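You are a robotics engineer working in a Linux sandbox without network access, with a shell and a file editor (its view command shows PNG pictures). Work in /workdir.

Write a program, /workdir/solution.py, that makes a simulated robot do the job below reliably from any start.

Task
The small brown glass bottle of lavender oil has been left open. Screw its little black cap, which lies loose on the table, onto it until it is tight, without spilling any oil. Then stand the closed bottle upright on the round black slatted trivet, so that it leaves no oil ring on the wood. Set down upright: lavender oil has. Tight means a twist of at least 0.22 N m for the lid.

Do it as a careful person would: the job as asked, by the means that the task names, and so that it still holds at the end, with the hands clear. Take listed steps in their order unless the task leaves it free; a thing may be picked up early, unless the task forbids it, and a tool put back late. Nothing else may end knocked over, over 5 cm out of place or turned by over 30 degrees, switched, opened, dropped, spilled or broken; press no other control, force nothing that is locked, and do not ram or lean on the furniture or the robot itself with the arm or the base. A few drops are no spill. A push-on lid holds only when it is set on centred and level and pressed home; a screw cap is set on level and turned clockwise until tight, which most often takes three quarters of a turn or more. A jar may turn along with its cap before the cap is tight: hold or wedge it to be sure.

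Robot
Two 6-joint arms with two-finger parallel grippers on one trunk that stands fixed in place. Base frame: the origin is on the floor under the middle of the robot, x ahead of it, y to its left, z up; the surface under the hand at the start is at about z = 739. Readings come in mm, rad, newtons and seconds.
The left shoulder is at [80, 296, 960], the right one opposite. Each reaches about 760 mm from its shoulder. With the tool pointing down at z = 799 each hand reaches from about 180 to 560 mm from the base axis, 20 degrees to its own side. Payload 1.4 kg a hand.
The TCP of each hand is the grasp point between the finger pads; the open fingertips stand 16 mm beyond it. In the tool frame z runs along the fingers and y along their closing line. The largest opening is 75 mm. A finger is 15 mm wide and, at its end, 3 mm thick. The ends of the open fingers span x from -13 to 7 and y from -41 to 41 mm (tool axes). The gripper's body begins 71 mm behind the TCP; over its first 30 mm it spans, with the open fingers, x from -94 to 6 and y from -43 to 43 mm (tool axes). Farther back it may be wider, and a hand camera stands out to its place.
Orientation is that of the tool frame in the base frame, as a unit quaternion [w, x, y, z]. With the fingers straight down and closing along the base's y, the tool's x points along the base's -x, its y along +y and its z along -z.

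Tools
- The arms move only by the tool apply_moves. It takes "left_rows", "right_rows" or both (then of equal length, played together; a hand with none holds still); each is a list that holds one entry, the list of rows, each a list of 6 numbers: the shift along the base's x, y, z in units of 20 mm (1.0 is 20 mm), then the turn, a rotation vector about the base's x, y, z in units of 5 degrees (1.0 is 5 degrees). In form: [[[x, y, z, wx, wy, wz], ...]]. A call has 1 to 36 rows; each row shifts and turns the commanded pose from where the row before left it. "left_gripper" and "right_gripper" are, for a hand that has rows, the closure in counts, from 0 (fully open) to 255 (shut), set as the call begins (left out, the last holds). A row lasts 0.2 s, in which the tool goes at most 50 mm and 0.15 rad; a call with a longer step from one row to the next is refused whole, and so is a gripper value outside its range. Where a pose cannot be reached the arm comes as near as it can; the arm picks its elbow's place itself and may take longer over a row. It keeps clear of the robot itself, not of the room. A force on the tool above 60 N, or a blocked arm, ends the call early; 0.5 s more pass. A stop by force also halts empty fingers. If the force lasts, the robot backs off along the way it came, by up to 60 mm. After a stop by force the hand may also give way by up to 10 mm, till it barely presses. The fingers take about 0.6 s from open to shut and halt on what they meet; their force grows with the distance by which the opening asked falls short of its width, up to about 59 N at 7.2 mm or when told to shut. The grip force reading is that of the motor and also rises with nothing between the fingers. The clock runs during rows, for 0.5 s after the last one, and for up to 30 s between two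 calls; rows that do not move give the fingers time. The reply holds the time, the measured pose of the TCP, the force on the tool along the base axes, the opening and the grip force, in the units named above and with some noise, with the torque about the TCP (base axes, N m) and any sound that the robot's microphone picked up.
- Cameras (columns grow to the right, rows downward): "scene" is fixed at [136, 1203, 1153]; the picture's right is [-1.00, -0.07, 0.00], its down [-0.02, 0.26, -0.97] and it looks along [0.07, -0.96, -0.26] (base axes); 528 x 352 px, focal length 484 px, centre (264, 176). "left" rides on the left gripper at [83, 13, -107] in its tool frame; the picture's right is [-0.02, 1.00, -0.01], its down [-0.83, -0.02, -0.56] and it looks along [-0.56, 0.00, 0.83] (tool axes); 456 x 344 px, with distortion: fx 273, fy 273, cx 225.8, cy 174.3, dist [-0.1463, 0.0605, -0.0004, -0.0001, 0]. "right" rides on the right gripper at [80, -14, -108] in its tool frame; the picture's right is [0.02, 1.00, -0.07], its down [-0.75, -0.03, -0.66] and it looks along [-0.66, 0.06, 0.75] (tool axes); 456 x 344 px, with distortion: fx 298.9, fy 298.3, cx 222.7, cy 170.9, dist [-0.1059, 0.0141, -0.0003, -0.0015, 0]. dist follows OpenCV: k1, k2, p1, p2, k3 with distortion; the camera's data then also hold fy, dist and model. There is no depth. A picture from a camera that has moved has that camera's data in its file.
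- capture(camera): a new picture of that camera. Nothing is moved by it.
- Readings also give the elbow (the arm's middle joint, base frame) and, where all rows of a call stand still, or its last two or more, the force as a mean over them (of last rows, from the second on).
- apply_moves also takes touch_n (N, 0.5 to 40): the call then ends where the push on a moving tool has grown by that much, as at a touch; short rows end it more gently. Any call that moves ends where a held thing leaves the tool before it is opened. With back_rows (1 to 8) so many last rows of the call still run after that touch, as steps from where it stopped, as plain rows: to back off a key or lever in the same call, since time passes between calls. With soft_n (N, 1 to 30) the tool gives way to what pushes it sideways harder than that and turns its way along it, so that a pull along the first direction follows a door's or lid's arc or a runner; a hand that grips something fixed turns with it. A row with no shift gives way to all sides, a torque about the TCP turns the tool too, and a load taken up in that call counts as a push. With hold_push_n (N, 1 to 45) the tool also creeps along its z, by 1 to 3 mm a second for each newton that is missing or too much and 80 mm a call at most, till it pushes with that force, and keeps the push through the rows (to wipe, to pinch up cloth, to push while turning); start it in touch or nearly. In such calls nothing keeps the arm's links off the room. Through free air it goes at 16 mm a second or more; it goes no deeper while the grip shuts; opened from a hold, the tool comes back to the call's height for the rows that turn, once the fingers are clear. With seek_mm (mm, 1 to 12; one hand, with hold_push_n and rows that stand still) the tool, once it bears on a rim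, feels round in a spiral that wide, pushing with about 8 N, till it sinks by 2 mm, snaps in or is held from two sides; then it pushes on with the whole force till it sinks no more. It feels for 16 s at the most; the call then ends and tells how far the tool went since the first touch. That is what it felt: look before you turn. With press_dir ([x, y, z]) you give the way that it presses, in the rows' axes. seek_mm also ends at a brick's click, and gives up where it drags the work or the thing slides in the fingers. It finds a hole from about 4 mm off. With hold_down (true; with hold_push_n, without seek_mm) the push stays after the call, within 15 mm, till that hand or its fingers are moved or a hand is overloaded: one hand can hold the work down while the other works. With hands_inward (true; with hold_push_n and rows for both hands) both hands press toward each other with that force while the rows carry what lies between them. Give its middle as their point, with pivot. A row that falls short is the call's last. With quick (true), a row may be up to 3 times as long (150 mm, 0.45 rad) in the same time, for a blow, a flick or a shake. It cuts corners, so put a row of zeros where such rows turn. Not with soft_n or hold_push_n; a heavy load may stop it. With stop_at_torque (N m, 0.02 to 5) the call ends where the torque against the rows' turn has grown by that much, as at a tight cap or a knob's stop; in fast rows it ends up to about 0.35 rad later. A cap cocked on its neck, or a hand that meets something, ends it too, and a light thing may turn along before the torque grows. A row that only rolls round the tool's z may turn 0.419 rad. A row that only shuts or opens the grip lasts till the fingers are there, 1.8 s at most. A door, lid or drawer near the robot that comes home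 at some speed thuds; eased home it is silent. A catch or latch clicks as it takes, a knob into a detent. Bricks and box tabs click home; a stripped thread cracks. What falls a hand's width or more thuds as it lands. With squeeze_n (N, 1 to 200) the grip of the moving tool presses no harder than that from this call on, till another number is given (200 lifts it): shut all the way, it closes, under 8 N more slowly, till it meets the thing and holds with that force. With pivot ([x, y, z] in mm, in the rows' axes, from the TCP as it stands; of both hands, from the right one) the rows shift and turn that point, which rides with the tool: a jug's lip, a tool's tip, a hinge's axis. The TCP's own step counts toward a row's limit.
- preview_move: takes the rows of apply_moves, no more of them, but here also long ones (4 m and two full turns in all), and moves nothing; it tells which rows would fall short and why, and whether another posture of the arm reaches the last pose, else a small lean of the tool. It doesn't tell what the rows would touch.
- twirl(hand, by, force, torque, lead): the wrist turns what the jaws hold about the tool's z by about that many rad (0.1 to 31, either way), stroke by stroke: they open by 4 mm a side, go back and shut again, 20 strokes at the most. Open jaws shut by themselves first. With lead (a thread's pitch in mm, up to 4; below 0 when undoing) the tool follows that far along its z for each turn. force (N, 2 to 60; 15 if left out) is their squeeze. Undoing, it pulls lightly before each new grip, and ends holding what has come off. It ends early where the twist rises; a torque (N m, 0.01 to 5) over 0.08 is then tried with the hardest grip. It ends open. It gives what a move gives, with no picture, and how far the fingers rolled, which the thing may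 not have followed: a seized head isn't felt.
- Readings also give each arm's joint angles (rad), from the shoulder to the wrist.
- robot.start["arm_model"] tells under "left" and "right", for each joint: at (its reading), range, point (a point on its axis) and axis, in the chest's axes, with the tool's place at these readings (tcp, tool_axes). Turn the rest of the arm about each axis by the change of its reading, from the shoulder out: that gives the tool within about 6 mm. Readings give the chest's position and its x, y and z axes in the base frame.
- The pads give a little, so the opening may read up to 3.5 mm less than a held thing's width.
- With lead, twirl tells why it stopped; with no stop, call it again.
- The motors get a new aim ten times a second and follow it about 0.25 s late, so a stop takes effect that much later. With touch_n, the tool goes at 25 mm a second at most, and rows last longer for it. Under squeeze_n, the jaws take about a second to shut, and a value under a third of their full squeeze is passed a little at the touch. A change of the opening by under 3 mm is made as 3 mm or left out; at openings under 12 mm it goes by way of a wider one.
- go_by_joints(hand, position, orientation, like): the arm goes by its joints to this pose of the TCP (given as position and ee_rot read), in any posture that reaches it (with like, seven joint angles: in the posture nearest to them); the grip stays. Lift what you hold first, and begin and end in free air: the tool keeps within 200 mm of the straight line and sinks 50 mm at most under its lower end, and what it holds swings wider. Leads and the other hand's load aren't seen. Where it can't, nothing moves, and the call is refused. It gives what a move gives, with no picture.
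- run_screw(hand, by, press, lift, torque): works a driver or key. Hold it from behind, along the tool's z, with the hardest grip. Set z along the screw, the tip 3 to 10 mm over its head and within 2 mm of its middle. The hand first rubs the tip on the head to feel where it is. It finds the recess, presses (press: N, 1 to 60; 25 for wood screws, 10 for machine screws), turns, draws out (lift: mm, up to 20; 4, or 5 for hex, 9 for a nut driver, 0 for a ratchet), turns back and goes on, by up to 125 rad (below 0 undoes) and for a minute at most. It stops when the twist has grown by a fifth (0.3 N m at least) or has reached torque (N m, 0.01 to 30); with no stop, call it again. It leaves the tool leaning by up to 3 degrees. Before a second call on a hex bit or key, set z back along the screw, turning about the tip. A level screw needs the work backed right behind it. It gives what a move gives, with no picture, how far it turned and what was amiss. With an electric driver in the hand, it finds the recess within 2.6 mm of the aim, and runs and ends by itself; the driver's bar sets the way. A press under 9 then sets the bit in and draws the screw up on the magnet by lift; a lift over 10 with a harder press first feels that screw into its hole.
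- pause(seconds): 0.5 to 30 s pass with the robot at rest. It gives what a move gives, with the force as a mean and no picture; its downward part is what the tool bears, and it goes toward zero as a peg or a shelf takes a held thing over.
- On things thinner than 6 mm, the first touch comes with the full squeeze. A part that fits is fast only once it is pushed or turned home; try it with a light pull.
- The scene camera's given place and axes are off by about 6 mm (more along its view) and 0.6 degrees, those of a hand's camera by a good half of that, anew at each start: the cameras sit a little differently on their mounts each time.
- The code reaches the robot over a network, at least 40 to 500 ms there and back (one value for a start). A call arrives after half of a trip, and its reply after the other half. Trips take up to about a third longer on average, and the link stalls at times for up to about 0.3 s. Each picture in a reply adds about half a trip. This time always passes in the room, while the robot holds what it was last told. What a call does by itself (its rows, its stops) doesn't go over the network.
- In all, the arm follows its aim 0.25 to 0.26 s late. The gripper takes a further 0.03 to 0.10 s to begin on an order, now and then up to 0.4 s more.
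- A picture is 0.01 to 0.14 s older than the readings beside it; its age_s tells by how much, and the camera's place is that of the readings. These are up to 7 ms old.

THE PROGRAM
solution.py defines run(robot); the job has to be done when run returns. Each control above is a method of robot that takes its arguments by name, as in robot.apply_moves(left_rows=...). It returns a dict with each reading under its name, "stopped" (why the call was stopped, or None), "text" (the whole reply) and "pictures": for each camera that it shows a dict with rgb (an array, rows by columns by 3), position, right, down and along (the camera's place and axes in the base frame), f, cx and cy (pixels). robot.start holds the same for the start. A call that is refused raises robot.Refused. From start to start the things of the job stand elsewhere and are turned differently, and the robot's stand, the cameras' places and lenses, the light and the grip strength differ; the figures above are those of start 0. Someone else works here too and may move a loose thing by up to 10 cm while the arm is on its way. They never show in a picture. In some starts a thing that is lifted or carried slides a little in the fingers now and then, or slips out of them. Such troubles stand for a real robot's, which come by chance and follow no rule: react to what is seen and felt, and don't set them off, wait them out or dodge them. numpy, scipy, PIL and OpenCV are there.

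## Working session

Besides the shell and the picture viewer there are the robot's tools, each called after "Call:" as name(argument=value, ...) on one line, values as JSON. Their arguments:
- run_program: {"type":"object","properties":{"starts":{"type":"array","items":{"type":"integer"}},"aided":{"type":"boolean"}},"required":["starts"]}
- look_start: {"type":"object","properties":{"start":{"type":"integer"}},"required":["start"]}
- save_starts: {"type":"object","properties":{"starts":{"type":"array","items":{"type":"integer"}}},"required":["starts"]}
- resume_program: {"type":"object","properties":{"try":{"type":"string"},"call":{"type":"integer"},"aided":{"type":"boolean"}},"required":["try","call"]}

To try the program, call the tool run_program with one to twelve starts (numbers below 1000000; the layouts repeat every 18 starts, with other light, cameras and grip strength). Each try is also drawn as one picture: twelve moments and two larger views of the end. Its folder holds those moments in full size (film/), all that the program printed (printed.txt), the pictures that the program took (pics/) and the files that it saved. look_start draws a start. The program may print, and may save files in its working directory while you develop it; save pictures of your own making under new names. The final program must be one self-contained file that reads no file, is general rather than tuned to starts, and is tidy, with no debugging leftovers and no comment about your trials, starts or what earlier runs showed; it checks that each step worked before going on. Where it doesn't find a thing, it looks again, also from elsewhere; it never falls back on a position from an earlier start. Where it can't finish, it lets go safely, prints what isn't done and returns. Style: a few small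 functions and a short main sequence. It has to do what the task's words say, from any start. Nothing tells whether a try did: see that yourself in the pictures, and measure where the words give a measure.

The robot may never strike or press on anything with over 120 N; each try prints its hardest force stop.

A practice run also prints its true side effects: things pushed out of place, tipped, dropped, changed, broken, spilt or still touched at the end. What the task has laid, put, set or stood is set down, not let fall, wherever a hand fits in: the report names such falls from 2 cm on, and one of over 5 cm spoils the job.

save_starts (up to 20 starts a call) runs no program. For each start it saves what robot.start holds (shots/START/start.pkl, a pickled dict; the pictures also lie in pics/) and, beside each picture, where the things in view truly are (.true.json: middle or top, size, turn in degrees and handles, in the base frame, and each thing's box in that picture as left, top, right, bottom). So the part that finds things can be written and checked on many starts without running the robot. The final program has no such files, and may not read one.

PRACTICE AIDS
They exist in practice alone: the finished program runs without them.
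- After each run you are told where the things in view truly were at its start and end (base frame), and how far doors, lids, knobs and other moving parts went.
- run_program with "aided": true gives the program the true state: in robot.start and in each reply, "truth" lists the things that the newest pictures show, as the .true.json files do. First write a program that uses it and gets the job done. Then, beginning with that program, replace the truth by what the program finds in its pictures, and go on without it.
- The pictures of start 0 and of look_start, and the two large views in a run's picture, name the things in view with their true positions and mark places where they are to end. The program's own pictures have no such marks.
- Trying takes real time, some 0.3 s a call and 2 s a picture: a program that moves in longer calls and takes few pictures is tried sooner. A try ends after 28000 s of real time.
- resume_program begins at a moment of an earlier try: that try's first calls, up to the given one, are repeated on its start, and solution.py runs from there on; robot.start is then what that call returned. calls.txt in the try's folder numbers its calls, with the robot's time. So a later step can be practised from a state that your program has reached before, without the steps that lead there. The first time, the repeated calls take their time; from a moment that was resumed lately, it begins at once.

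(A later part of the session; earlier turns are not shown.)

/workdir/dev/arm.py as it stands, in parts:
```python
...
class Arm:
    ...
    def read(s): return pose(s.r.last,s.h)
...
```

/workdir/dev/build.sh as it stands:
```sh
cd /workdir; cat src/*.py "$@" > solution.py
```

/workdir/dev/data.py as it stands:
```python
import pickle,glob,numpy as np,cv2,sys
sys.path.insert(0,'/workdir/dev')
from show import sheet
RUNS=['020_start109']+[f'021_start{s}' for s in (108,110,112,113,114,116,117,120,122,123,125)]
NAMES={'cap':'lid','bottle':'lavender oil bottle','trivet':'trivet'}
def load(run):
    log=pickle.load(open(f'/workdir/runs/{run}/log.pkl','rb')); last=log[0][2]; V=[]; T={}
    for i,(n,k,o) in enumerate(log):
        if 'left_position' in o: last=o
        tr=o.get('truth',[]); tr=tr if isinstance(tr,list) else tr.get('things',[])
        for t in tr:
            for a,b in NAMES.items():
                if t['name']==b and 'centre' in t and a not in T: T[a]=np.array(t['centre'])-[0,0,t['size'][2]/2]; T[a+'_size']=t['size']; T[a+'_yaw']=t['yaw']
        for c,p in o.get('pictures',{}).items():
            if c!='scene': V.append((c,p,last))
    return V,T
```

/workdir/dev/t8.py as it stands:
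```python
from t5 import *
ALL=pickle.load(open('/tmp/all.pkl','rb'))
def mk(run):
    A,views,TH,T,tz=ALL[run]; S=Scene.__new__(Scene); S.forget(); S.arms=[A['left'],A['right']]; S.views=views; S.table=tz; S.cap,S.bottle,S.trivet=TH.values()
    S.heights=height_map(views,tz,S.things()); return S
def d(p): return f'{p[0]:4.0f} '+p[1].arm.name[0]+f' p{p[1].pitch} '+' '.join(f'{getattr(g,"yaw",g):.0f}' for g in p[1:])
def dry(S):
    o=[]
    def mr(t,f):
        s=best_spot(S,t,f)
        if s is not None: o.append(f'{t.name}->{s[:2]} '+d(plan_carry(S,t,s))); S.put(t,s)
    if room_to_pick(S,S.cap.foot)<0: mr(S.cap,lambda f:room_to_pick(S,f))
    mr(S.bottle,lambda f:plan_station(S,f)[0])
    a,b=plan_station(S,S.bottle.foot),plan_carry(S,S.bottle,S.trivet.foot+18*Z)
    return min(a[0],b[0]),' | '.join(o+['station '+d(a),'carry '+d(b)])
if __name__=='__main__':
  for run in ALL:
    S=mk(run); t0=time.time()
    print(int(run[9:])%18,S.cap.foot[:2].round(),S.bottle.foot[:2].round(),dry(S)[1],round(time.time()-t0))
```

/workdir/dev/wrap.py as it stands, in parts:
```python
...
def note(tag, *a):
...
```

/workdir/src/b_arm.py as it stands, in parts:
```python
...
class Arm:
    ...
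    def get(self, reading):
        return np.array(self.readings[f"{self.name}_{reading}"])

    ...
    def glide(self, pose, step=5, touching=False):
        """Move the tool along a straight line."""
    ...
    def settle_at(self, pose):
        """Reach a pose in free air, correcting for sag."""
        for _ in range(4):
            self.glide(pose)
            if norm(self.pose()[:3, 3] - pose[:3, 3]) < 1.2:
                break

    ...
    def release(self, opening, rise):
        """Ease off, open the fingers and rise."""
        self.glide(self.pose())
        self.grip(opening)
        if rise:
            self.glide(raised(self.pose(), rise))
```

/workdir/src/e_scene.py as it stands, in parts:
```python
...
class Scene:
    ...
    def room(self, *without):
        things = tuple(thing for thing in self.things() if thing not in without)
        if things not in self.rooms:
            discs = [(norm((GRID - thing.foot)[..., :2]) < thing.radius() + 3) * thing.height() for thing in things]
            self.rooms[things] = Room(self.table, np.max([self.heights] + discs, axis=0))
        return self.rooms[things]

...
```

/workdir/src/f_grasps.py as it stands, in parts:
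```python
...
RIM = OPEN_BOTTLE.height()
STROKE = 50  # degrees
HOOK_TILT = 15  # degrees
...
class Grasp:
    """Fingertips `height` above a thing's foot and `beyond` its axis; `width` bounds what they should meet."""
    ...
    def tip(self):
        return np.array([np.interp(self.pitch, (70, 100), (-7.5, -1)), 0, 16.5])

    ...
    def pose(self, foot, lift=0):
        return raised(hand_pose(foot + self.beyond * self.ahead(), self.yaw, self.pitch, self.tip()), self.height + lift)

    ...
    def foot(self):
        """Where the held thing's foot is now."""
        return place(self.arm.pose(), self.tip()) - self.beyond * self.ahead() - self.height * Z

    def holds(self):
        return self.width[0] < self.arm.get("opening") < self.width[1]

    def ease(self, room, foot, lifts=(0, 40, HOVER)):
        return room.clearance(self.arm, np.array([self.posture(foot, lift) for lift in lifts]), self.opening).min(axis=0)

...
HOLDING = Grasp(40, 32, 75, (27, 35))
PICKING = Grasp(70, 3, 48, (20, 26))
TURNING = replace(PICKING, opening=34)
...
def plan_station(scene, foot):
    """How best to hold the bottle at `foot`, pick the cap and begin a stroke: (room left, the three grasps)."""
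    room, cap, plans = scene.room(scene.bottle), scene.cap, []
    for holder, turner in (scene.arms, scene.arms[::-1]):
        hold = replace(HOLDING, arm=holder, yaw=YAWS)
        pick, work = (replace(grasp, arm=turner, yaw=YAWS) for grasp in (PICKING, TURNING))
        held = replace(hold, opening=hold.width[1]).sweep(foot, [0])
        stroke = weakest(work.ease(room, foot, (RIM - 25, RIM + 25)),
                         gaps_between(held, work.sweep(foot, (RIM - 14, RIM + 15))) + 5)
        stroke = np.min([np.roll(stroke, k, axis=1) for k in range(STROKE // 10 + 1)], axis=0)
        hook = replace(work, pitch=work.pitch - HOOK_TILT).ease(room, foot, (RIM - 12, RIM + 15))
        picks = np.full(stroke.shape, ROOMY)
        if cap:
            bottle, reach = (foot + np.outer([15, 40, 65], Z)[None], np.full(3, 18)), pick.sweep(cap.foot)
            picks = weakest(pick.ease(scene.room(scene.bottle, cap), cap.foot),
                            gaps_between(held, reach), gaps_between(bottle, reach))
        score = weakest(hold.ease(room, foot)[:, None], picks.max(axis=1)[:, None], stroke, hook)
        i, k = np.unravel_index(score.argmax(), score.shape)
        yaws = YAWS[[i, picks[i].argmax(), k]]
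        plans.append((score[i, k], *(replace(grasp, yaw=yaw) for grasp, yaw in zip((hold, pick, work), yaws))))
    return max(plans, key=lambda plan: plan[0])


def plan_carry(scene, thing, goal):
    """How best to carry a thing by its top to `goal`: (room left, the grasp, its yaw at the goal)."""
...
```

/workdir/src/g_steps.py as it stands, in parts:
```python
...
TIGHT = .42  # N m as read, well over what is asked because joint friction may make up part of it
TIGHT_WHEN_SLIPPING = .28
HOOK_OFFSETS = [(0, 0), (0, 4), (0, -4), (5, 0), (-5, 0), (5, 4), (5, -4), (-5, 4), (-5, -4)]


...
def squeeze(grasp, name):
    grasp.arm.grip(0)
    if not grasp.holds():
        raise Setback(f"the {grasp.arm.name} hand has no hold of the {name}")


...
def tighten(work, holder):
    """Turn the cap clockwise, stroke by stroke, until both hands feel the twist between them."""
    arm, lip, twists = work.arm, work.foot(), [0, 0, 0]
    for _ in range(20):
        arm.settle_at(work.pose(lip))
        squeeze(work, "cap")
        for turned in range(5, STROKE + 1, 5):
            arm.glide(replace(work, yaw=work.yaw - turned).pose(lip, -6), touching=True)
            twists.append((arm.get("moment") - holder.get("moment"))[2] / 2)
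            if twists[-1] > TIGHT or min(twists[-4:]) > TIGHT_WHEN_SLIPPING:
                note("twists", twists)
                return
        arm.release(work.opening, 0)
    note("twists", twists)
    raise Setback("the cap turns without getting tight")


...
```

View /workdir/v/a.png

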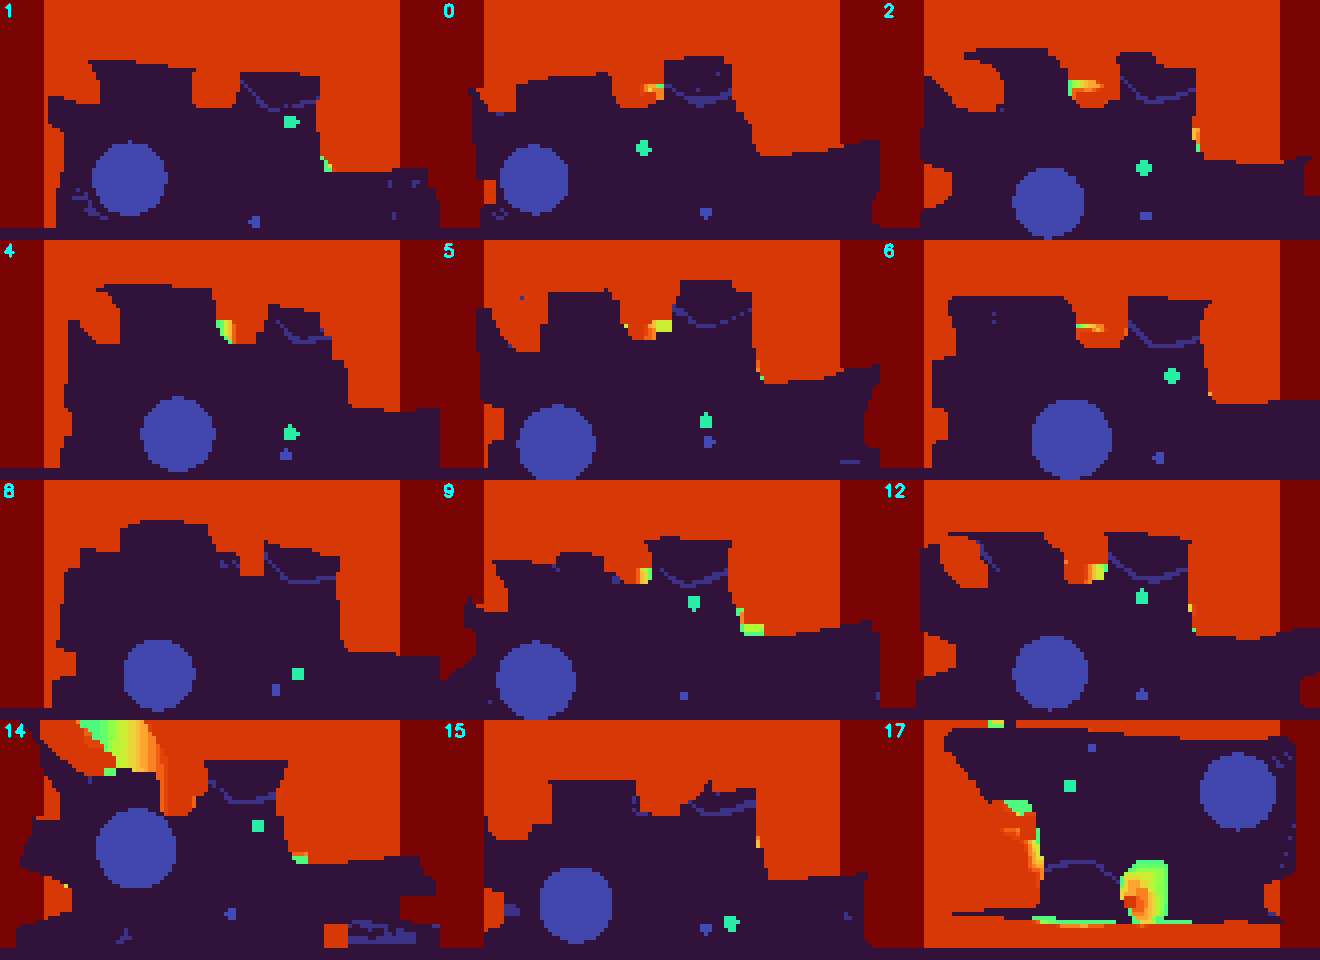

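```bash
cd /workdir/dev && cat > t9.py <<'E'
from t5 import *
from t8 import *
import t5
S=mk('021_start125'); cap=S.cap; S.cap=None
def tab():
  print('   ',*['%9d'%y for y in range(-180,91,30)])
  for x in range(350,501,30):
    print(x,*['%4d/%4d'%(plan_station(S,np.array([x,y,S.table]))[0],plan_carry(S,S.bottle,np.array([x,y,S.table]))[0]) for y in range(-180,91,30)])
tab()
S.heights[:45,45:70]=np.minimum(S.heights[:45,45:70],90); S.heights[:27]=0; S.rooms={}
tab()
E
python3 t9.py
```

```text
         -180      -150      -120       -90       -60       -30         0        30        60        90
350  -25/  -5  -18/  -5  -13/  -5  -13/  -7  -17/  -6  -20/  -6  -12/  -4  -13/  -9  -20/ -10  -23/  -4
380  -19/  -5  -13/  -5  -13/  -5  -13/  -6  -13/  -5  -12/  -4  -12/   2  -17/   0  -26/  -2  -28/   0
410  -12/  -5  -13/  -5  -13/  -5  -13/  -5  -12/  -5  -12/   1  -20/  12  -15/  10  -28/   8  -26/   8
440   -5/   2   -9/  -2   -9/   1  -16/   3  -32/   5  -27/   9  -36/  13  -36/  13  -28/  13  -24/  10
470  -41/   9  -28/   6  -21/   5  -22/  13  -32/  13  -38/  13  -41/  13  -41/  13  -41/  13  -29/  10
500  -42/  10  -22/  10  -25/  10  -30/  10  -41/  13  -41/  13  -41/  13  -41/  13  -41/  13  -41/  10
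         -180      -150      -120       -90       -60       -30         0        30        60        90
350  -13/  -5  -13/  -5  -13/  -5  -13/  -5  -13/  -5  -13/  -4   -5/   8  -13/  13  -11/  13  -12/   9
380  -13/  -3  -13/  -5  -13/  -5  -13/  -5  -13/  -4  -11/  -2   -4/   9  -16/  13  -15/  13  -13/   9
410  -12/  -3  -13/   1  -13/  -4  -13/  -4  -12/  -2  -12/   5  -20/  13  -15/  13  -26/  13  -26/   9
440   -5/   2   -9/  -2   -9/   3  -16/   3  -32/   5  -27/  13  -28/  13  -36/  13  -28/  13  -24/  10
470  -41/   9  -28/   7  -21/   6  -22/  13  -32/  13  -38/  13  -40/  13  -41/  13  -41/  13  -29/  10
500  -42/  10  -22/  10  -25/  10  -30/  10  -41/  13  -41/  13  -41/  13  -41/  13  -41/  13  -41/  10
```

```bash
cd /workdir/dev && cat > t9.py <<'E'
from t5 import *
from t8 import *
import t5
S=mk('021_start125'); cap=S.cap; S.cap=None; L,R=S.arms; room=S.room(S.bottle)
Y5=np.arange(0,360,5)
for x,y in ((440,-90),(440,-150),(410,-30),(380,0),(440,0)):
    f=np.array([x,y,S.table]); print(x,y)
    for A in (L,R):
        def w(e):
            ok=Y5[e>0]; return f'{[(int(r[0]),int(r[-1])) for r in np.split(ok,np.nonzero(np.diff(ok)>5)[0]+1) if len(r)]} {e.max():.0f}'
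        print('  ',A.name[0],'hold',w(replace(HOLDING,arm=A,yaw=Y5).ease(room,f)),*[f'| p{p} '+w(replace(TURNING,arm=A,yaw=Y5,pitch=p).ease(room,f,(60,100))) for p in (55,70,78,85)])
E
python3 t9.py
```

```text
440 -90
   l hold [(245, 250)] 4 | p55 [(245, 255)] 11 | p70 [(250, 255)] 9 | p78 [(255, 255)] 7 | p85 [] -29
   r hold [] -6 | p55 [(90, 130), (285, 300)] 12 | p70 [(85, 150), (270, 300)] 13 | p78 [(90, 170), (250, 300)] 17 | p85 [(90, 305)] 26
440 -150
   l hold [] -10 | p55 [] -4 | p70 [] -42 | p78 [] -42 | p85 [] -42
   r hold [(110, 115)] 4 | p55 [(75, 130)] 13 | p70 [(80, 155), (250, 275)] 17 | p78 [(80, 285)] 25 | p85 [(85, 290)] 26
410 -30
   l hold [(235, 245)] 12 | p55 [(230, 260)] 32 | p70 [(225, 260)] 30 | p78 [(225, 260)] 30 | p85 [(215, 255)] 27
   r hold [] -10 | p55 [(120, 140), (325, 340)] 15 | p70 [(110, 155), (285, 335)] 18 | p78 [(100, 170), (265, 340)] 20 | p85 [(100, 340)] 28
380 0
   l hold [(230, 230)] 2 | p55 [(225, 255)] 24 | p70 [(210, 260)] 35 | p78 [(200, 260)] 24 | p85 [(170, 220), (235, 255)] 25
   r hold [] -11 | p55 [(130, 145)] 11 | p70 [(120, 160), (315, 350)] 18 | p78 [(120, 180), (270, 350)] 23 | p85 [(115, 205), (220, 345)] 34
440 0
   l hold [] -14 | p55 [(240, 250)] 11 | p70 [(235, 265)] 39 | p78 [(230, 265)] 47 | p85 [(40, 40), (225, 260)] 46
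   r hold [(105, 125)] 19 | p55 [(95, 130), (335, 345)] 43 | p70 [(95, 135), (300, 345)] 47 | p78 [(100, 145), (295, 340)] 49 | p85 [(100, 155), (280, 340)] 51
```

```bash
cd /workdir && python3 - <<'E'
s=open('src/f_grasps.py').read()
s=s.replace("STROKE = 50  # degrees","HALF_STROKE = 20  # degrees")
s=s.replace("for k in range(STROKE // 10 + 1)]","for k in range(-HALF_STROKE // 10, HALF_STROKE // 10 + 1)]")
s=s.replace("pick the cap and begin a stroke","pick the cap and turn it").replace("PICKING = Grasp(70,","PICKING = Grasp(73,").replace("(70, 100), (-7.5","(75, 100), (-7.5")
open('src/f_grasps.py','w').write(s)
s=open('src/g_steps.py').read()
a=s.index("    arm, lip, twists ="); b=s.index('    note("twists", twists)\n    raise')
s=s[:a]+'''    arm, lip, offset, twists = work.arm, work.foot(), 0, [0, 0, 0]
    for _ in range(MOST_TURN // TURN_STEP):
        if offset <= -HALF_STROKE or not work.holds():
            offset = HALF_STROKE
            arm.release(work.opening, 0)
            arm.settle_at(replace(work, yaw=work.yaw + offset).pose(lip))
            squeeze(work, "cap")
        offset -= TURN_STEP
        arm.glide(replace(work, yaw=work.yaw + offset).pose(lip, -6), touching=True)
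        twists.append((arm.get("moment") - holder.get("moment"))[2] / 2)
        if twists[-1] > TIGHT or min(twists[-4:]) > TIGHT_WHEN_SLIPPING:
            note("twists", twists)
            return
'''+s[b:]
s=s.replace("TIGHT_WHEN_SLIPPING = .28\n","TIGHT_WHEN_SLIPPING = .28\nTURN_STEP, MOST_TURN = 5, 1000  # degrees\n")
open('src/g_steps.py','w').write(s)
E
cd dev; python3 t8.py
```

```text
1 [200. -81.] [ 450. -173.] bottle->[290. -30.]   16 r p75 288 320 | station   10 l p40 250 140 130 | carry   22 l p75 205 244 9
0 [ 222. -111.] [384.  47.] bottle->[380.  90.]   22 l p75 42 47 | station   13 r p40 330 230 80 | carry   22 l p75 37 74 10
2 [ 216. -107.] [ 337. -105.] bottle->[290. -90.]   22 l p75 234 231 | station   13 l p40 240 110 130 | carry   22 l p75 221 238 8
4 [ 217. -160.] [ 272. -173.] bottle->[ 290. -120.]   22 r p75 101 108 | station   13 l p40 240 120 120 | carry   22 l p75 219 238 9
5 [ 251. -118.] [ 302. -110.] bottle->[320. -60.]   22 l p75 230 236 | station   14 l p40 250 110 130 | carry   22 l p75 226 269 12
6 [ 211. -142.] [ 417. -176.] bottle->[ 290. -150.]   22 r p75 299 313 | station    1 l p40 240 110 140 | carry   22 l p75 227 241 9
8 [ 230. -135.] [ 271. -190.] bottle->[ 320. -120.]   22 r p75 268 275 | station   13 l p40 240 120 120 | carry   22 l p75 232 256 11
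9 [216. -55.] [448. -82.] bottle->[350.   0.]   22 r p75 319 336 | station   13 l p40 260 130 140 | carry   22 l p75 44 94 11
12 [ 218. -101.] [ 462. -102.] bottle->[320. -90.]   22 r p75 316 329 | station    6 l p40 250 120 140 | carry   22 l p75 234 251 9
14 [271. -22.] [491. -92.] bottle->[260.  30.]   11 l p135 108 97 | station   13 l p40 260 120 140 | carry   22 l p75 217 257 11
15 [ 231. -109.] [ 246. -172.] bottle->[320. -60.]   22 l p75 222 236 | station   13 l p40 250 110 130 | carry   22 l p75 226 260 11
17 [685.  24.] [589.  81.] cap->[560. -60.]    0 r p140 207 206 | bottle->[440. -60.]    5 l p120 167 147 | station   10 l p40 250 90 120 | carry   13 r p105 222 186 12
```

```bash
cd /workdir && bash dev/build.sh dev/wrap.py && python3 -c "import solution"
```

```text
(no output)
```

Call:
run_program(starts=[143,111,115,118,119], aided=true)

```text
start 143: the program ran to its end; ended at 1276 s after 453 calls; force stops 0; side effects: none; picture: runs/024_start143/film.png
truly, at the start (base frame, mm): lavender oil bottle middle [585.0, 78.0, 783.0], turned -174.0 degrees; trivet top [572.0, -341.0, 761.0], turned -37.0 degrees; wooden spoon middle [373.0, 266.0, 905.0], turned 32.0 degrees; double hot plate plug middle [330.0, -81.0, 795.0], turned 178.0 degrees; small cooking pot middle [416.0, 271.0, 855.0], turned -92.0 degrees; double hot plate cord middle [374.0, 35.0, 753.0]; right heat knob middle [287.0, 322.0, 772.0], turned to 0.0 degrees (shut 0.0, open 130.0); double hot plate middle [402.0, 413.0, 776.0], turned -84.0 degrees; jar lid middle [325.0, -537.0, 864.0], turned -102.0 degrees; trivet middle [572.0, -341.0, 752.0], turned -37.0 degrees; jam jar middle [325.0, -537.0, 804.0], turned -102.0 degrees
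truly, at the end (base frame, mm): lavender oil bottle middle [575.0, -347.0, 801.0], turned 118.0 degrees; trivet top [572.0, -341.0, 761.0], turned -37.0 degrees; wooden spoon middle [373.0, 266.0, 905.0], turned 32.0 degrees; small cooking pot middle [416.0, 271.0, 855.0], turned -92.0 degrees; double hot plate middle [402.0, 413.0, 776.0], turned -84.0 degrees; jar lid middle [325.0, -537.0, 864.0], turned -102.0 degrees; lid middle [575.0, -347.0, 835.0], turned 43.0 degrees; jam jar middle [325.0, -537.0, 804.0], turned -102.0 degrees; double hot plate plug middle [330.0, -81.0, 795.0], turned 178.0 degrees; trivet middle [572.0, -341.0, 752.0], turned -37.0 degrees; double hot plate cord middle [374.0, 35.0, 753.0]
truly, parts that move: right heat knob turns from 0 (shut) to 130 (open) degrees: 0 at the start, 0 to 0 on the way, 0 at the end; left heat knob turns from 0 (shut) to 130 (open) degrees: 0 at the start, 0 to 0 on the way, 0 at the end; spray button slides from 0 (shut) to 5 (open) mm: -0 at the start, -0 to -0 on the way, -0 at the end
Setback: the hands have no room to work on the bottle.
Setback: the hands have no room to work on the bottle.
Setback: the hands have no room to work on the bottle.
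Done: the bottle is closed tight and stands on the trivet.

start 111: the program ran to its end; ended at 685 s after 261 calls; force stops 0; side effects: none; picture: runs/024_start111/film.png
truly, at the start (base frame, mm): lavender oil bottle middle [392.0, -47.0, 776.0], turned -150.0 degrees; trivet top [301.0, 231.0, 754.0], turned -135.0 degrees; trivet middle [301.0, 231.0, 745.0], turned -135.0 degrees; lid middle [251.0, -67.0, 745.0], turned 63.0 degrees; double hot plate plug middle [588.0, 77.0, 789.0], turned 7.0 degrees; double hot plate cord middle [562.0, -44.0, 746.0]; wooden spoon middle [598.0, -272.0, 899.0], turned -139.0 degrees; small cooking pot middle [555.0, -283.0, 848.0], turned 97.0 degrees
truly, at the end (base frame, mm): lavender oil bottle middle [307.0, 222.0, 794.0], turned -122.0 degrees; trivet top [301.0, 231.0, 754.0], turned -135.0 degrees; lid middle [307.0, 222.0, 829.0], turned -160.0 degrees; wooden spoon middle [598.0, -272.0, 899.0], turned -139.0 degrees; trivet middle [301.0, 231.0, 745.0], turned -135.0 degrees; small cooking pot middle [555.0, -283.0, 848.0], turned 97.0 degrees; glass water bottle middle [295.0, -558.0, 881.0], turned 17.0 degrees; double hot plate middle [591.0, -422.0, 769.0], turned 104.0 degrees; wooden spoon middle [651.0, -532.0, 899.0], turned -145.0 degrees; spray bottle middle [455.0, -633.0, 778.0], turned 45.0 degrees; double hot plate plug middle [588.0, 77.0, 789.0], turned 7.0 degrees; wide cooking pot middle [626.0, -561.0, 848.0], turned 97.0 degrees; double hot plate cord middle [562.0, -44.0, 746.0]
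truly, parts that move: spray button slides from 0 (shut) to 5 (open) mm: -0 at the start, -0 to -0 on the way, -0 at the end
Done: the bottle is closed tight and stands on the trivet.

start 115: the program ran to its end; ended at 1097 s after 407 calls; force stops 0; side effects: none; picture: runs/024_start115/film.png
truly, at the start (base frame, mm): lavender oil bottle middle [344.0, -199.0, 783.0], turned 133.0 degrees; trivet top [312.0, 45.0, 762.0], turned -82.0 degrees; trivet middle [312.0, 45.0, 752.0], turned -82.0 degrees; wooden spoon middle [579.0, -352.0, 905.0], turned -146.0 degrees; small cooking pot middle [535.0, -359.0, 854.0], turned 90.0 degrees; lid middle [264.0, -117.0, 752.0], turned 49.0 degrees; glass water bottle middle [245.0, -578.0, 887.0], turned 66.0 degrees; double hot plate middle [553.0, -501.0, 776.0], turned 97.0 degrees; wooden spoon middle [599.0, -617.0, 905.0], turned -152.0 degrees; double hot plate plug middle [614.0, -5.0, 795.0], turned 0.0 degrees; double hot plate cord middle [572.0, -122.0, 752.0]; wide cooking pot middle [570.0, -643.0, 854.0], turned 90.0 degrees; plant oils leaflet middle [-13.0, -436.0, 743.0], its own corners [[68.0, -551.0, 743.0], [111.0, -371.0, 743.0], [-93.0, -322.0, 743.0], [-136.0, -502.0, 743.0]], 100% lying open; glass jar middle [265.0, -752.0, 808.0], turned -3.0 degrees
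truly, at the end (base frame, mm): lavender oil bottle middle [383.0, -176.0, 783.0], turned 135.0 degrees; trivet top [312.0, 45.0, 762.0], turned -82.0 degrees; wooden spoon middle [579.0, -352.0, 905.0], turned -146.0 degrees; small cooking pot middle [535.0, -359.0, 854.0], turned 90.0 degrees; glass water bottle middle [245.0, -578.0, 887.0], turned 66.0 degrees; lid middle [264.0, -117.0, 752.0], turned 49.0 degrees; double hot plate middle [553.0, -501.0, 776.0], turned 97.0 degrees; trivet middle [312.0, 45.0, 752.0], turned -82.0 degrees; double hot plate cord middle [572.0, -122.0, 752.0]; wooden spoon middle [599.0, -617.0, 905.0], turned -152.0 degrees; wide cooking pot middle [570.0, -643.0, 854.0], turned 90.0 degrees; plant oils leaflet middle [-13.0, -436.0, 743.0], its own corners [[68.0, -551.0, 743.0], [111.0, -371.0, 743.0], [-93.0, -322.0, 743.0], [-136.0, -502.0, 743.0]], 100% lying open
Setback: the right hand has no hold of the cap.
Setback: the right hand has no hold of the cap.
Setback: the right hand has no hold of the cap.
Setback: the right hand has no hold of the cap.
Not done: the cap isn't screwed tight, and the bottle isn't on the trivet.

start 118: the program ran to its end; ended at 1303 s after 490 calls; force stops 0; side effects: none; picture: runs/024_start118/film.png
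truly, at the start (base frame, mm): lavender oil bottle middle [291.0, -144.0, 780.0], turned 30.0 degrees; trivet top [193.0, 169.0, 758.0], turned -77.0 degrees; wooden spoon middle [570.0, -288.0, 902.0], turned -140.0 degrees; small cooking pot middle [527.0, -299.0, 851.0], turned 96.0 degrees; trivet middle [193.0, 169.0, 749.0], turned -77.0 degrees; lid middle [232.0, -87.0, 749.0], turned 154.0 degrees; double hot plate cord middle [537.0, -59.0, 749.0]; double hot plate plug middle [565.0, 62.0, 792.0], turned 6.0 degrees; double hot plate middle [561.0, -438.0, 773.0], turned 104.0 degrees; glass water bottle middle [264.0, -564.0, 884.0], turned 68.0 degrees
truly, at the end (base frame, mm): lavender oil bottle middle [320.0, -27.0, 780.0], turned 41.0 degrees; trivet top [193.0, 169.0, 758.0], turned -77.0 degrees; wooden spoon middle [570.0, -288.0, 902.0], turned -140.0 degrees; small cooking pot middle [527.0, -299.0, 851.0], turned 96.0 degrees; glass water bottle middle [264.0, -564.0, 884.0], turned 68.0 degrees; trivet middle [193.0, 169.0, 749.0], turned -77.0 degrees; double hot plate middle [561.0, -438.0, 773.0], turned 104.0 degrees; jam jar middle [519.0, 515.0, 801.0], turned 134.0 degrees; lid middle [320.0, -27.0, 814.0], turned -108.0 degrees; wooden spoon middle [619.0, -548.0, 902.0], turned -146.0 degrees; spray bottle middle [419.0, -645.0, 782.0], turned 36.0 degrees; wide cooking pot middle [594.0, -577.0, 851.0], turned 96.0 degrees; double hot plate plug middle [565.0, 62.0, 792.0], turned 6.0 degrees; double hot plate cord middle [537.0, -59.0, 749.0]; plant oils leaflet middle [-9.0, -438.0, 740.0], its own corners [[84.0, -542.0, 740.0], [107.0, -358.0, 740.0], [-102.0, -333.0, 740.0], [-124.0, -517.0, 740.0]], 100% lying open
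truly, parts that move: right heat knob turns from 0 (shut) to 130 (open) degrees: 0 at the start, 0 to 0 on the way, 0 at the end
Setback: the trivet isn't where it was.
Setback: the trivet isn't where it was.
Setback: the trivet isn't where it was.
Setback: the trivet isn't where it was.
Not done:  the bottle isn't on the trivet.

start 119: the program ran to its end; ended at 711 s after 242 calls; force stops 0; side effects: none; picture: runs/024_start119/film.png
truly, at the start (base frame, mm): lavender oil bottle middle [269.0, -192.0, 787.0], turned 100.0 degrees; trivet top [318.0, 157.0, 765.0], turned -83.0 degrees; trivet middle [318.0, 157.0, 756.0], turned -83.0 degrees; wooden spoon middle [527.0, -366.0, 909.0], turned -146.0 degrees; lid middle [213.0, -122.0, 756.0], turned 134.0 degrees; small cooking pot middle [483.0, -372.0, 858.0], turned 90.0 degrees; double hot plate plug middle [559.0, -18.0, 799.0], turned 0.0 degrees; double hot plate cord middle [519.0, -135.0, 756.0]; double hot plate middle [502.0, -514.0, 780.0], turned 97.0 degrees; jar lid middle [536.0, 370.0, 868.0], turned 41.0 degrees; wooden spoon middle [549.0, -630.0, 909.0], turned -152.0 degrees
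truly, at the end (base frame, mm): lavender oil bottle middle [310.0, 152.0, 805.0], turned 142.0 degrees; trivet top [318.0, 157.0, 765.0], turned -83.0 degrees; wooden spoon middle [527.0, -366.0, 909.0], turned -146.0 degrees; small cooking pot middle [483.0, -372.0, 858.0], turned 90.0 degrees; lid middle [310.0, 152.0, 839.0], turned -129.0 degrees; trivet middle [318.0, 157.0, 756.0], turned -83.0 degrees; jam jar middle [536.0, 370.0, 808.0], turned 41.0 degrees; double hot plate middle [502.0, -514.0, 780.0], turned 97.0 degrees; double hot plate cord middle [519.0, -135.0, 756.0]; wooden spoon middle [549.0, -630.0, 909.0], turned -152.0 degrees; double hot plate plug middle [559.0, -18.0, 799.0], turned 0.0 degrees; wide cooking pot middle [520.0, -656.0, 858.0], turned 90.0 degrees
Done: the bottle is closed tight and stands on the trivet.
```

```bash
cd /workdir; for r in runs/024*; do echo == $r; grep -v -E 'recheck . (bottle|cap) (1|0\.[89])' $r/notes.txt; done
```

```text
== runs/024_start111
2 way [ 1.4  1.4 35.3]
20 support [4.9 4.7 0.  4.4]
45 survey cap[248.1 -64.8 731.9] n13 e[-2.9  2.2 -4.1] bottle[389.8 -44.9 731.9] n13 e[-2.2  2.1 -4.1] trivet[298.6 233.4 731.9] n9 e[-2.4  2.4 -4.1]
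45 carry 22 l p75 y24 24 [350.    0.  731.9]
60 took l [ 0.3  2.9 65.5] op 17.0 Fz -0.8 B[391. -45. 737.] t0 y-150.0
70 down -4 [0.8 0.3 0.3]
76 station 13 l p40 y260 r p73 y120 r p73 y140
100 took l [ 0.1 -0.1 31.8] op 30.5 Fz -0.4 B[353.  -2. 736.] t0 y-150.0
114 took r [0.6 0.3 2.3] op 22.4 Fz 0.4 C[252. -66. 736.] t0 y63.0
122 hook r [ 3.8 -4.2 11.9] op 22.4 Fz -0.9 B[352.  -2. 736.] t0 y-150.0 C[360.  -8. 825.] t15 y82.0
127 sank [ -0.4   1.7 -11.6]
226 twists 270 max free 0.06 2 4 8 2 5 56
234 carry 22 l p75 y24 54 [298.8 233.4 750.2]
244 took l [ 0.4 -0.  67.7] op 22.4 Fz -0.1 B[355.  -1. 736.] t1 y-152.0
250 recheck l trivet 0.89 s0.94 [ 0.  -0.7  0. ]
256 down -4 [ 1.6 -0.3 -0.8]
260 top 0.2482991 0.6141426
== runs/024_start115
20 support [4.  3.9 0.8 5.1]
45 survey cap[ 262.2 -118.7  740. ] n14 e[-1.8 -1.7 -3. ] bottle[ 342.3 -201.6  740. ] n12 e[-1.7 -2.6 -3. ] trivet[311.4  43.6 740. ] n13 e[-0.6 -1.4 -2.5]
45 carry 22 r p75 y249 251 [ 380. -180.  740.]
54 took r [-0.2 -1.  67.7] op 16.8 Fz -0.1 B[ 344. -199.  743.] t1 y133.0
63 down -4 [-0.2 -0.9 -0.2]
69 station 6 l p40 y10 r p73 y280 r p73 y260
87 took l [-0.4 -1.5 33.7] op 30.7 Fz 0.1 B[ 382. -180.  743.] t0 y135.0
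!! 90 ['right hand out of reach, approached as far as the arm can: row 25 (row 25: the arm would meet the other arm; short by 13.0 mm and 0.07 rad)']
!! 91 ['right hand out of reach, approached as far as the arm can: row 1 (row 1: the arm would meet the other arm; short by 5.0 mm and 0.017 rad)']
!! 92 ['right hand out of reach, approached as far as the arm can: row 1 (row 1: the arm would meet the other arm; short by 6.0 mm and 0.017 rad)']
!! 93 ['right hand out of reach, approached as far as the arm can: row 1 (row 1: the arm would meet the other arm; short by 6.0 mm and 0.017 rad)']
!! 94 ['right hand out of reach, approached as far as the arm can: row 1 (row 1: the arm would meet the other arm; short by 6.0 mm and 0.017 rad)']
!! 96 ['right hand out of reach, approached as far as the arm can: row 1 (row 1: the arm would meet the other arm; short by 5.0 mm and 0.017 rad)']
!! 97 ['right hand out of reach, approached as far as the arm can: row 2 (row 2: the arm would meet the other arm; short by 8.0 mm and 0.017 rad)']
!! 98 ['right hand out of reach, approached as far as the arm can: row 1 (row 1: the arm would meet the other arm; short by 7.0 mm and 0.017 rad)']
!! 99 ['right hand out of reach, approached as far as the arm can: row 1 (row 1: the arm would meet the other arm; short by 7.0 mm and 0.017 rad)']
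!! 101 ['right hand out of reach, approached as far as the arm can: row 1 (row 1: the arm would meet the other arm; short by 7.0 mm and 0.017 rad)']
!! 102 ['right hand out of reach, approached as far as the arm can: row 1 (row 1: the arm would meet the other arm; short by 7.0 mm and 0.017 rad)']
!! 103 ['right hand out of reach, approached as far as the arm can: row 1 (row 1: the arm would meet the other arm; short by 7.0 mm and 0.017 rad)']
!! 104 ['right hand out of reach, approached as far as the arm can: row 1 (row 1: the arm would meet the other arm; short by 7.0 mm and 0.017 rad)']
!! 105 ['right hand out of reach, approached as far as the arm can: row 1 (row 1: the arm would meet the other arm; short by 5.0 mm and 0.017 rad)']
106 SETBACK the right hand has no hold of the cap
!! 107 ['right hand out of reach, approached as far as the arm can: row 2 (row 2: the arm would meet the other arm; short by 4.0 mm and 0.017 rad)']
!! 109 ['right hand out of reach, approached as far as the arm can: row 2 (row 2: the arm would meet the other arm; short by 5.0 mm and 0.017 rad)']
135 support [1.  2.8 0.  3.2]
161 survey cap[ 262.3 -118.8  739. ] n11 e[-1.7 -1.8 -4. ] bottle[ 381.7 -182.1  739. ] n9 e[-1.3 -3.1 -4. ] trivet[311.5  44.1 739. ] n12 e[-0.5 -0.9 -3.5]
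161 station 6 l p40 y10 r p73 y280 r p73 y260
184 took l [-0.   1.5 27. ] op 30.7 Fz -0.3 B[ 382. -177.  743.] t0 y136.0
!! 187 ['right hand out of reach, approached as far as the arm can: row 25 (row 25: the arm would meet the other arm; short by 16.0 mm and 0.087 rad)']
!! 188 ['right hand out of reach, approached as far as the arm can: row 1 (row 1: the arm would meet the other arm; short by 5.0 mm and 0.035 rad)']
!! 189 ['right hand out of reach, approached as far as the arm can: row 1 (row 1: the arm would meet the other arm; short by 6.0 mm and 0.017 rad)']
!! 190 ['right hand out of reach, approached as far as the arm can: row 1 (row 1: the arm would meet the other arm; short by 6.0 mm and 0.017 rad)']
!! 191 ['right hand out of reach, approached as far as the arm can: row 1 (row 1: the arm would meet the other arm; short by 6.0 mm and 0.017 rad)']
!! 193 ['right hand out of reach, approached as far as the arm can: row 1 (row 1: the arm would meet the other arm; short by 6.0 mm and 0.017 rad)']
!! 194 ['right hand out of reach, approached as far as the arm can: row 1 (row 1: the arm would meet the other arm; short by 6.0 mm and 0.017 rad)']
!! 195 ['right hand out of reach, approached as far as the arm can: row 1 (row 1: the arm would meet the other arm; short by 7.0 mm and 0.017 rad)']
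!! 196 ['right hand out of reach, approached as far as the arm can: row 1 (row 1: the arm would meet the other arm; short by 7.0 mm and 0.017 rad)']
!! 198 ['right hand out of reach, approached as far as the arm can: row 1 (row 1: the arm would meet the other arm; short by 5.0 mm and 0.017 rad)']
!! 199 ['right hand out of reach, approached as far as the arm can: row 1 (row 1: the arm would meet the other arm; short by 6.0 mm and 0.017 rad)']
!! 200 ['right hand out of reach, approached as far as the arm can: row 1 (row 1: the arm would meet the other arm; short by 5.0 mm and 0.017 rad)']
!! 201 ['right hand out of reach, approached as far as the arm can: row 1 (row 1: the arm would meet the other arm; short by 6.0 mm and 0.017 rad)']
!! 202 ['right hand out of reach, approached as far as the arm can: row 1 (row 1: the arm would meet the other arm; short by 5.0 mm and 0.017 rad)']
203 SETBACK the right hand has no hold of the cap
!! 204 ['right hand out of reach, approached as far as the arm can: row 2 (row 2: the arm would meet the other arm; short by 5.0 mm and 0.017 rad)']
232 support [1.  2.8 0.  3.2]
259 survey cap[ 262.4 -118.7  739.7] n11 e[-1.6 -1.7 -3.3] bottle[ 381.3 -178.9  739.7] n10 e[-0.7 -2.9 -3.3] trivet[311.5  43.7 739.7] n11 e[-0.5 -1.3 -2.8]
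259 station 5 l p40 y10 r p73 y280 r p73 y270
284 took l [ 0.7 -2.  38.1] op 30.7 Fz 1.1 B[ 383. -178.  743.] t0 y135.0
!! 287 ['right hand out of reach, approached as far as the arm can: row 25 (row 25: the arm would meet the other arm; short by 16.0 mm and 0.087 rad)']
!! 288 ['right hand out of reach, approached as far as the arm can: row 1 (row 1: the arm would meet the other arm; short by 5.0 mm and 0.017 rad)']
!! 289 ['right hand out of reach, approached as far as the arm can: row 1 (row 1: the arm would meet the other arm; short by 6.0 mm and 0.017 rad)']
!! 290 ['right hand out of reach, approached as far as the arm can: row 1 (row 1: the arm would meet the other arm; short by 6.0 mm and 0.017 rad)']
!! 291 ['right hand out of reach, approached as far as the arm can: row 1 (row 1: the arm would meet the other arm; short by 6.0 mm and 0.017 rad)']
!! 293 ['right hand out of reach, approached as far as the arm can: row 1 (row 1: the arm would meet the other arm; short by 4.0 mm and 0.017 rad)']
!! 294 ['right hand out of reach, approached as far as the arm can: row 1 (row 1: the arm would meet the other arm; short by 7.0 mm and 0.017 rad)']
!! 295 ['right hand out of reach, approached as far as the arm can: row 1 (row 1: the arm would meet the other arm; short by 7.0 mm and 0.017 rad)']
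!! 296 ['right hand out of reach, approached as far as the arm can: row 1 (row 1: the arm would meet the other arm; short by 7.0 mm and 0.017 rad)']
!! 298 ['right hand out of reach, approached as far as the arm can: row 1 (row 1: the arm would meet the other arm; short by 6.0 mm and 0.017 rad)']
!! 299 ['right hand out of reach, approached as far as the arm can: row 1 (row 1: the arm would meet the other arm; short by 5.0 mm and 0.017 rad)']
!! 300 ['right hand out of reach, approached as far as the arm can: row 1 (row 1: the arm would meet the other arm; short by 5.0 mm and 0.017 rad)']
!! 301 ['right hand out of reach, approached as far as the arm can: row 1 (row 1: the arm would meet the other arm; short by 6.0 mm and 0.017 rad)']
!! 302 ['right hand out of reach, approached as far as the arm can: row 1 (row 1: the arm would meet the other arm; short by 7.0 mm and 0.017 rad)']
303 SETBACK the right hand has no hold of the cap
!! 304 ['right hand out of reach, approached as far as the arm can: row 2 (row 2: the arm would meet the other arm; short by 5.0 mm and 0.017 rad)']
!! 306 ['right hand out of reach, approached as far as the arm can: row 2 (row 2: the arm would meet the other arm; short by 4.0 mm and 0.017 rad)']
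332 support [1.  2.8 0.  3.2]
357 survey cap[ 262.4 -118.9  739.2] n11 e[-1.6 -1.9 -3.8] bottle[ 381.6 -178.8  739.2] n10 e[-1.4 -2.8 -3.8] trivet[310.9  43.9 739.2] n12 e[-1.1 -1.1 -3.3]
357 station 5 l p40 y10 r p73 y280 r p73 y270
380 took l [-0.3 -0.1 34.1] op 30.7 Fz 1.0 B[ 383. -175.  743.] t0 y135.0
!! 383 ['right hand out of reach, approached as far as the arm can: row 25 (row 25: the arm would meet the other arm; short by 17.0 mm and 0.087 rad)']
!! 384 ['right hand out of reach, approached as far as the arm can: row 1 (row 1: the arm would meet the other arm; short by 7.0 mm and 0.035 rad)']
!! 385 ['right hand out of reach, approached as far as the arm can: row 1 (row 1: the arm would meet the other arm; short by 6.0 mm and 0.035 rad)']
!! 386 ['right hand out of reach, approached as far as the arm can: row 1 (row 1: the arm would meet the other arm; short by 7.0 mm and 0.035 rad)']
!! 387 ['right hand out of reach, approached as far as the arm can: row 1 (row 1: the arm would meet the other arm; short by 6.0 mm and 0.035 rad)']
!! 389 ['right hand out of reach, approached as far as the arm can: row 1 (row 1: the arm would meet the other arm; short by 6.0 mm and 0.017 rad)']
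!! 390 ['right hand out of reach, approached as far as the arm can: row 1 (row 1: the arm would meet the other arm; short by 6.0 mm and 0.017 rad)']
!! 391 ['right hand out of reach, approached as far as the arm can: row 1 (row 1: the arm would meet the other arm; short by 6.0 mm and 0.017 rad)']
!! 392 ['right hand out of reach, approached as far as the arm can: row 1 (row 1: the arm would meet the other arm; short by 5.0 mm and 0.017 rad)']
!! 394 ['right hand out of reach, approached as far as the arm can: row 1 (row 1: the arm would meet the other arm; short by 7.0 mm and 0.017 rad)']
!! 395 ['right hand out of reach, approached as far as the arm can: row 1 (row 1: the arm would meet the other arm; short by 6.0 mm and 0.017 rad)']
!! 396 ['right hand out of reach, approached as far as the arm can: row 2 (row 2: the arm would meet the other arm; short by 8.0 mm and 0.017 rad)']
!! 397 ['right hand out of reach, approached as far as the arm can: row 1 (row 1: the arm would meet the other arm; short by 6.0 mm and 0.017 rad)']
!! 398 ['right hand out of reach, approached as far as the arm can: row 1 (row 1: the arm would meet the other arm; short by 5.0 mm and 0.017 rad)']
399 SETBACK the right hand has no hold of the cap
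!! 400 ['right hand out of reach, approached as far as the arm can: row 2 (row 2: the arm would meet the other arm; short by 8.0 mm and 0.017 rad)']
== runs/024_start118
20 support [3.  3.4 0.8 1.1]
43 survey cap[236.4 -84.6 740.7] n13 e[4.4 2.4 0.7] bottle[ 295.6 -142.   740.7] n13 e[4.6 2.  0.7] trivet[194.6 172.9 740.7] n7 e[1.6 3.9 1.2]
43 carry 22 r p75 y284 296 [320.  -30.  740.7]
57 took r [-0.3 -0.5 67.2] op 16.6 Fz 0.2 B[ 290. -145.  740.] t0 y30.0
67 down -4 [ 2.2 -0.2  0.6]
73 station 13 l p40 y250 r p73 y120 r p73 y130
98 took l [ 1.  -0.9 33.8] op 30.9 Fz -0.3 B[322. -34. 740.] t0 y43.0
109 took r [0.7 0.4 3.7] op 22.6 Fz -0.3 C[233. -87. 740.] t0 y154.0
117 hook r [ 3.6 -4.2 13.5] op 22.6 Fz -0.6 B[322. -34. 740.] t0 y43.0 C[324. -38. 829.] t15 y165.0
122 sank [ -0.7   1.8 -11.7]
216 twists 270 max free 0.06 6 6 4 2 26 68
224 carry 15 l p90 y168 176 [192.7 173.5 755.8]
237 took l [ 3. -1. 69.] op 22.6 Fz -0.5 B[319. -35. 740.] t0 y42.0
243 recheck l trivet 0.00 s0.96 [-1.3 -1.1  0. ]
254 down -4 [-1.  -1.1 -0.3]
257 SETBACK the trivet isn't where it was
279 support [0.  0.  2.9 1.7]
299 survey bottle[320.8 -35.1 740.3] n7 e[2.8 2.9 0.3] trivet[193.6 172.3 740.3] n8 e[0.6 3.3 0.8]
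299 carry 16 l p90 y168 176 [193.6 172.3 758.3]
316 took l [ 5.5 -1.1 70.9] op 22.6 Fz -0.6 B[319. -38. 740.] t0 y42.0
322 recheck l trivet 0.00 s0.96 [-2.5 -1.2  0. ]
332 down 0 [-0.4  0.1  4.1]
335 SETBACK the trivet isn't where it was
357 support [0.  0.  2.9 1.7]
377 survey bottle[320.7 -33.7 740. ] n7 e[ 2.7  3.3 -0. ] trivet[193.2 173.9 740. ] n9 e[0.2 4.9 0.5]
377 carry 14 l p90 y168 177 [193.2 173.9 758. ]
391 took l [ 4.6 -0.9 69.5] op 22.6 Fz -0.4 B[318. -37. 740.] t0 y42.0
397 recheck l trivet 0.00 s0.98 [-3.5 -0.5  0. ]
409 down -4 [ 1.4 -2.1  0.2]
412 SETBACK the trivet isn't where it was
435 support [0.  0.  3.  1.7]
455 survey bottle[324.  -22.3 740.2] n8 e[2.  3.7 0.2] trivet[192.6 172.8 740.2] n9 e[-0.4  3.8  0.7]
455 carry 15 l p90 y169 176 [192.6 172.8 758.2]
470 took l [ 4.5  0.1 67.3] op 22.6 Fz 0.3 B[322. -26. 740.] t0 y41.0
476 recheck l trivet 0.00 s1.00 [0. 0. 0.]
485 down -4 [-1.  -0.7 -0.3]
488 SETBACK the trivet isn't where it was
== runs/024_start119
20 support [3.  3.  0.7 3.3]
43 survey cap[ 212.5 -124.3  743.2] n12 e[-0.5 -2.3 -3.8] bottle[ 269.3 -195.1  743.2] n11 e[ 0.3 -3.1 -3.8] trivet[318.7 155.3 743.2] n8 e[ 0.7 -1.7 -3.8]
43 carry 22 r p75 y257 272 [290.  -90.  743.2]
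55 took r [-0.5 -0.7 68.4] op 16.9 Fz 0.8 B[ 269. -191.  747.] t1 y100.0
65 down -4 [ 0.3  0.3 -0.3]
71 station 9 l p40 y240 r p73 y140 r p73 y120
92 took l [ 0.3 -0.6 32.2] op 31.0 Fz -1.3 B[291. -87. 747.] t0 y115.0
107 took r [0.9 0.4 3.4] op 22.3 Fz -0.6 C[ 213. -121.  747.] t0 y134.0
114 hook r [ 2.4 -4.3 13.2] op 22.3 Fz -0.4 B[291. -87. 747.] t0 y115.0 C[294. -92. 836.] t15 y114.0
119 sank [  0.5   1.7 -11.3]
205 twists 270 max free 0.08 3 6 8 8 34 57
213 carry 22 l p75 y231 261 [319.3 155.1 762.3]
224 took l [ 0.6 -0.3 70.6] op 22.3 Fz 0.1 B[293. -87. 748.] t1 y111.0
230 recheck l trivet 0.89 s1.07 [ 1.3 -0.2  0. ]
237 down -4 [ 1.3 -1.8 -0.5]
241 top 0.12116186 0.6570981
== runs/024_start143
20 support [4.  3.5 0.  0.7]
44 survey cap[685.3  22.4 746.6] n12 e[4.3 0.4 3.6] bottle[588.9  79.  746.6] n11 e[3.9 1.  3.6] trivet[ 575.1 -341.4  746.6] n3 e[ 3.1 -0.4  3.1]
44 carry 1 r p140 y207 206 [560.  -60.  746.6]
45 way [32.2  6.4  6.4]
60 took r [ 6.   3.8 17.3] op 22.4 Fz 0.7 C[684.  23. 743.] t1 y-50.0
70 down 2 [3.8 1.6 7.2]
76 carry 0 l p140 y167 147 [410.  -30.  746.6]
92 took l [ 3.3 -3.8 74.2] op 16.8 Fz 0.8 B[585.  74. 744.] t2 y-174.0
105 down -2 [ 0.9 -0.5  2.2]
108 way [ 3.   3.  28.1]
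111 station -6 l p40 y240 r p73 y330 r p73 y140
111 SETBACK the hands have no room to work on the bottle
134 support [2.  1.9 0.  0.6]
158 survey cap[574.  -52.1 744.2] n9 e[4.  1.9 1.2] bottle[410.3 -29.7 744.2] n6 e[2.3 1.3 1.2] trivet[ 576.5 -340.2  744.2] n4 e[4.5 0.8 0.7]
158 station -8 l p40 y240 r p73 y330 r p73 y130
158 SETBACK the hands have no room to work on the bottle
181 support [3.  1.9 0.  0.6]
206 survey cap[574.  -52.8 743.4] n10 e[4.  1.2 0.4] bottle[411.1 -31.  743.4] n6 e[ 3.1 -0.   0.4] trivet[ 575.9 -342.6  743.4] n4 e[ 3.9 -1.6 -0.1]
206 station -5 l p40 y240 r p73 y90 r p73 y140
206 SETBACK the hands have no room to work on the bottle
229 support [3.  1.8 0.  0.6]
254 survey cap[573.4 -52.6 743.5] n10 e[3.4 1.4 0.5] bottle[410.4 -30.8 743.5] n7 e[2.4 0.2 0.5] trivet[ 575.7 -341.6  743.5] n4 e[ 3.7 -0.6 -0. ]
254 station 1 l p40 y240 r p73 y90 r p73 y130
255 way [41.1  6.2  6.2]
261 way [ 3.6  3.6 42.5]
276 took l [-0.3 -0.2 34. ] op 30.0 Fz 0.9 B[408. -31. 743.] t0 y164.0
278 way [41.7  5.8  5.8]
295 took r [4.3 1.4 9.3] op 22.4 Fz 1.0 C[575. -53. 743.] t0 y-43.0
297 way [-8.6 -8.6 13.1]
302 hook r [ 1.9 -3.7 16.7] op 22.4 Fz -0.1 B[408. -31. 743.] t0 y164.0 C[413. -35. 830.] t10 y-1.0
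307 sank [-2.2  8.8  0.4]
312 hook r [ 3.6 -3.  16.1] op 22.4 Fz 0.2 B[409. -30. 743.] t0 y164.0 C[412. -38. 830.] t10 y-1.0
317 sank [ 1.4  4.5 -9.8]
410 twists 275 max free 0.06 5 0 2 3 0 54
419 carry 2 r p120 y288 245 [ 578.4 -342.1  763.7]
426 recheck r bottle 0.75 s0.98 [2.7 0.  0. ]
431 recheck r bottle 0.75 s0.97 [-1.   0.9  0. ]
435 took r [-3.3  5.9 72.1] op 22.8 Fz -0.4 B[409. -31. 743.] t0 y163.0
442 recheck r trivet 0.39 s1.04 [3.  1.8 0. ]
448 down 2 [3.6 0.2 9.7]
452 top -0.016283162 0.6567521
452 way [ 5.7  5.7 43.2]
```

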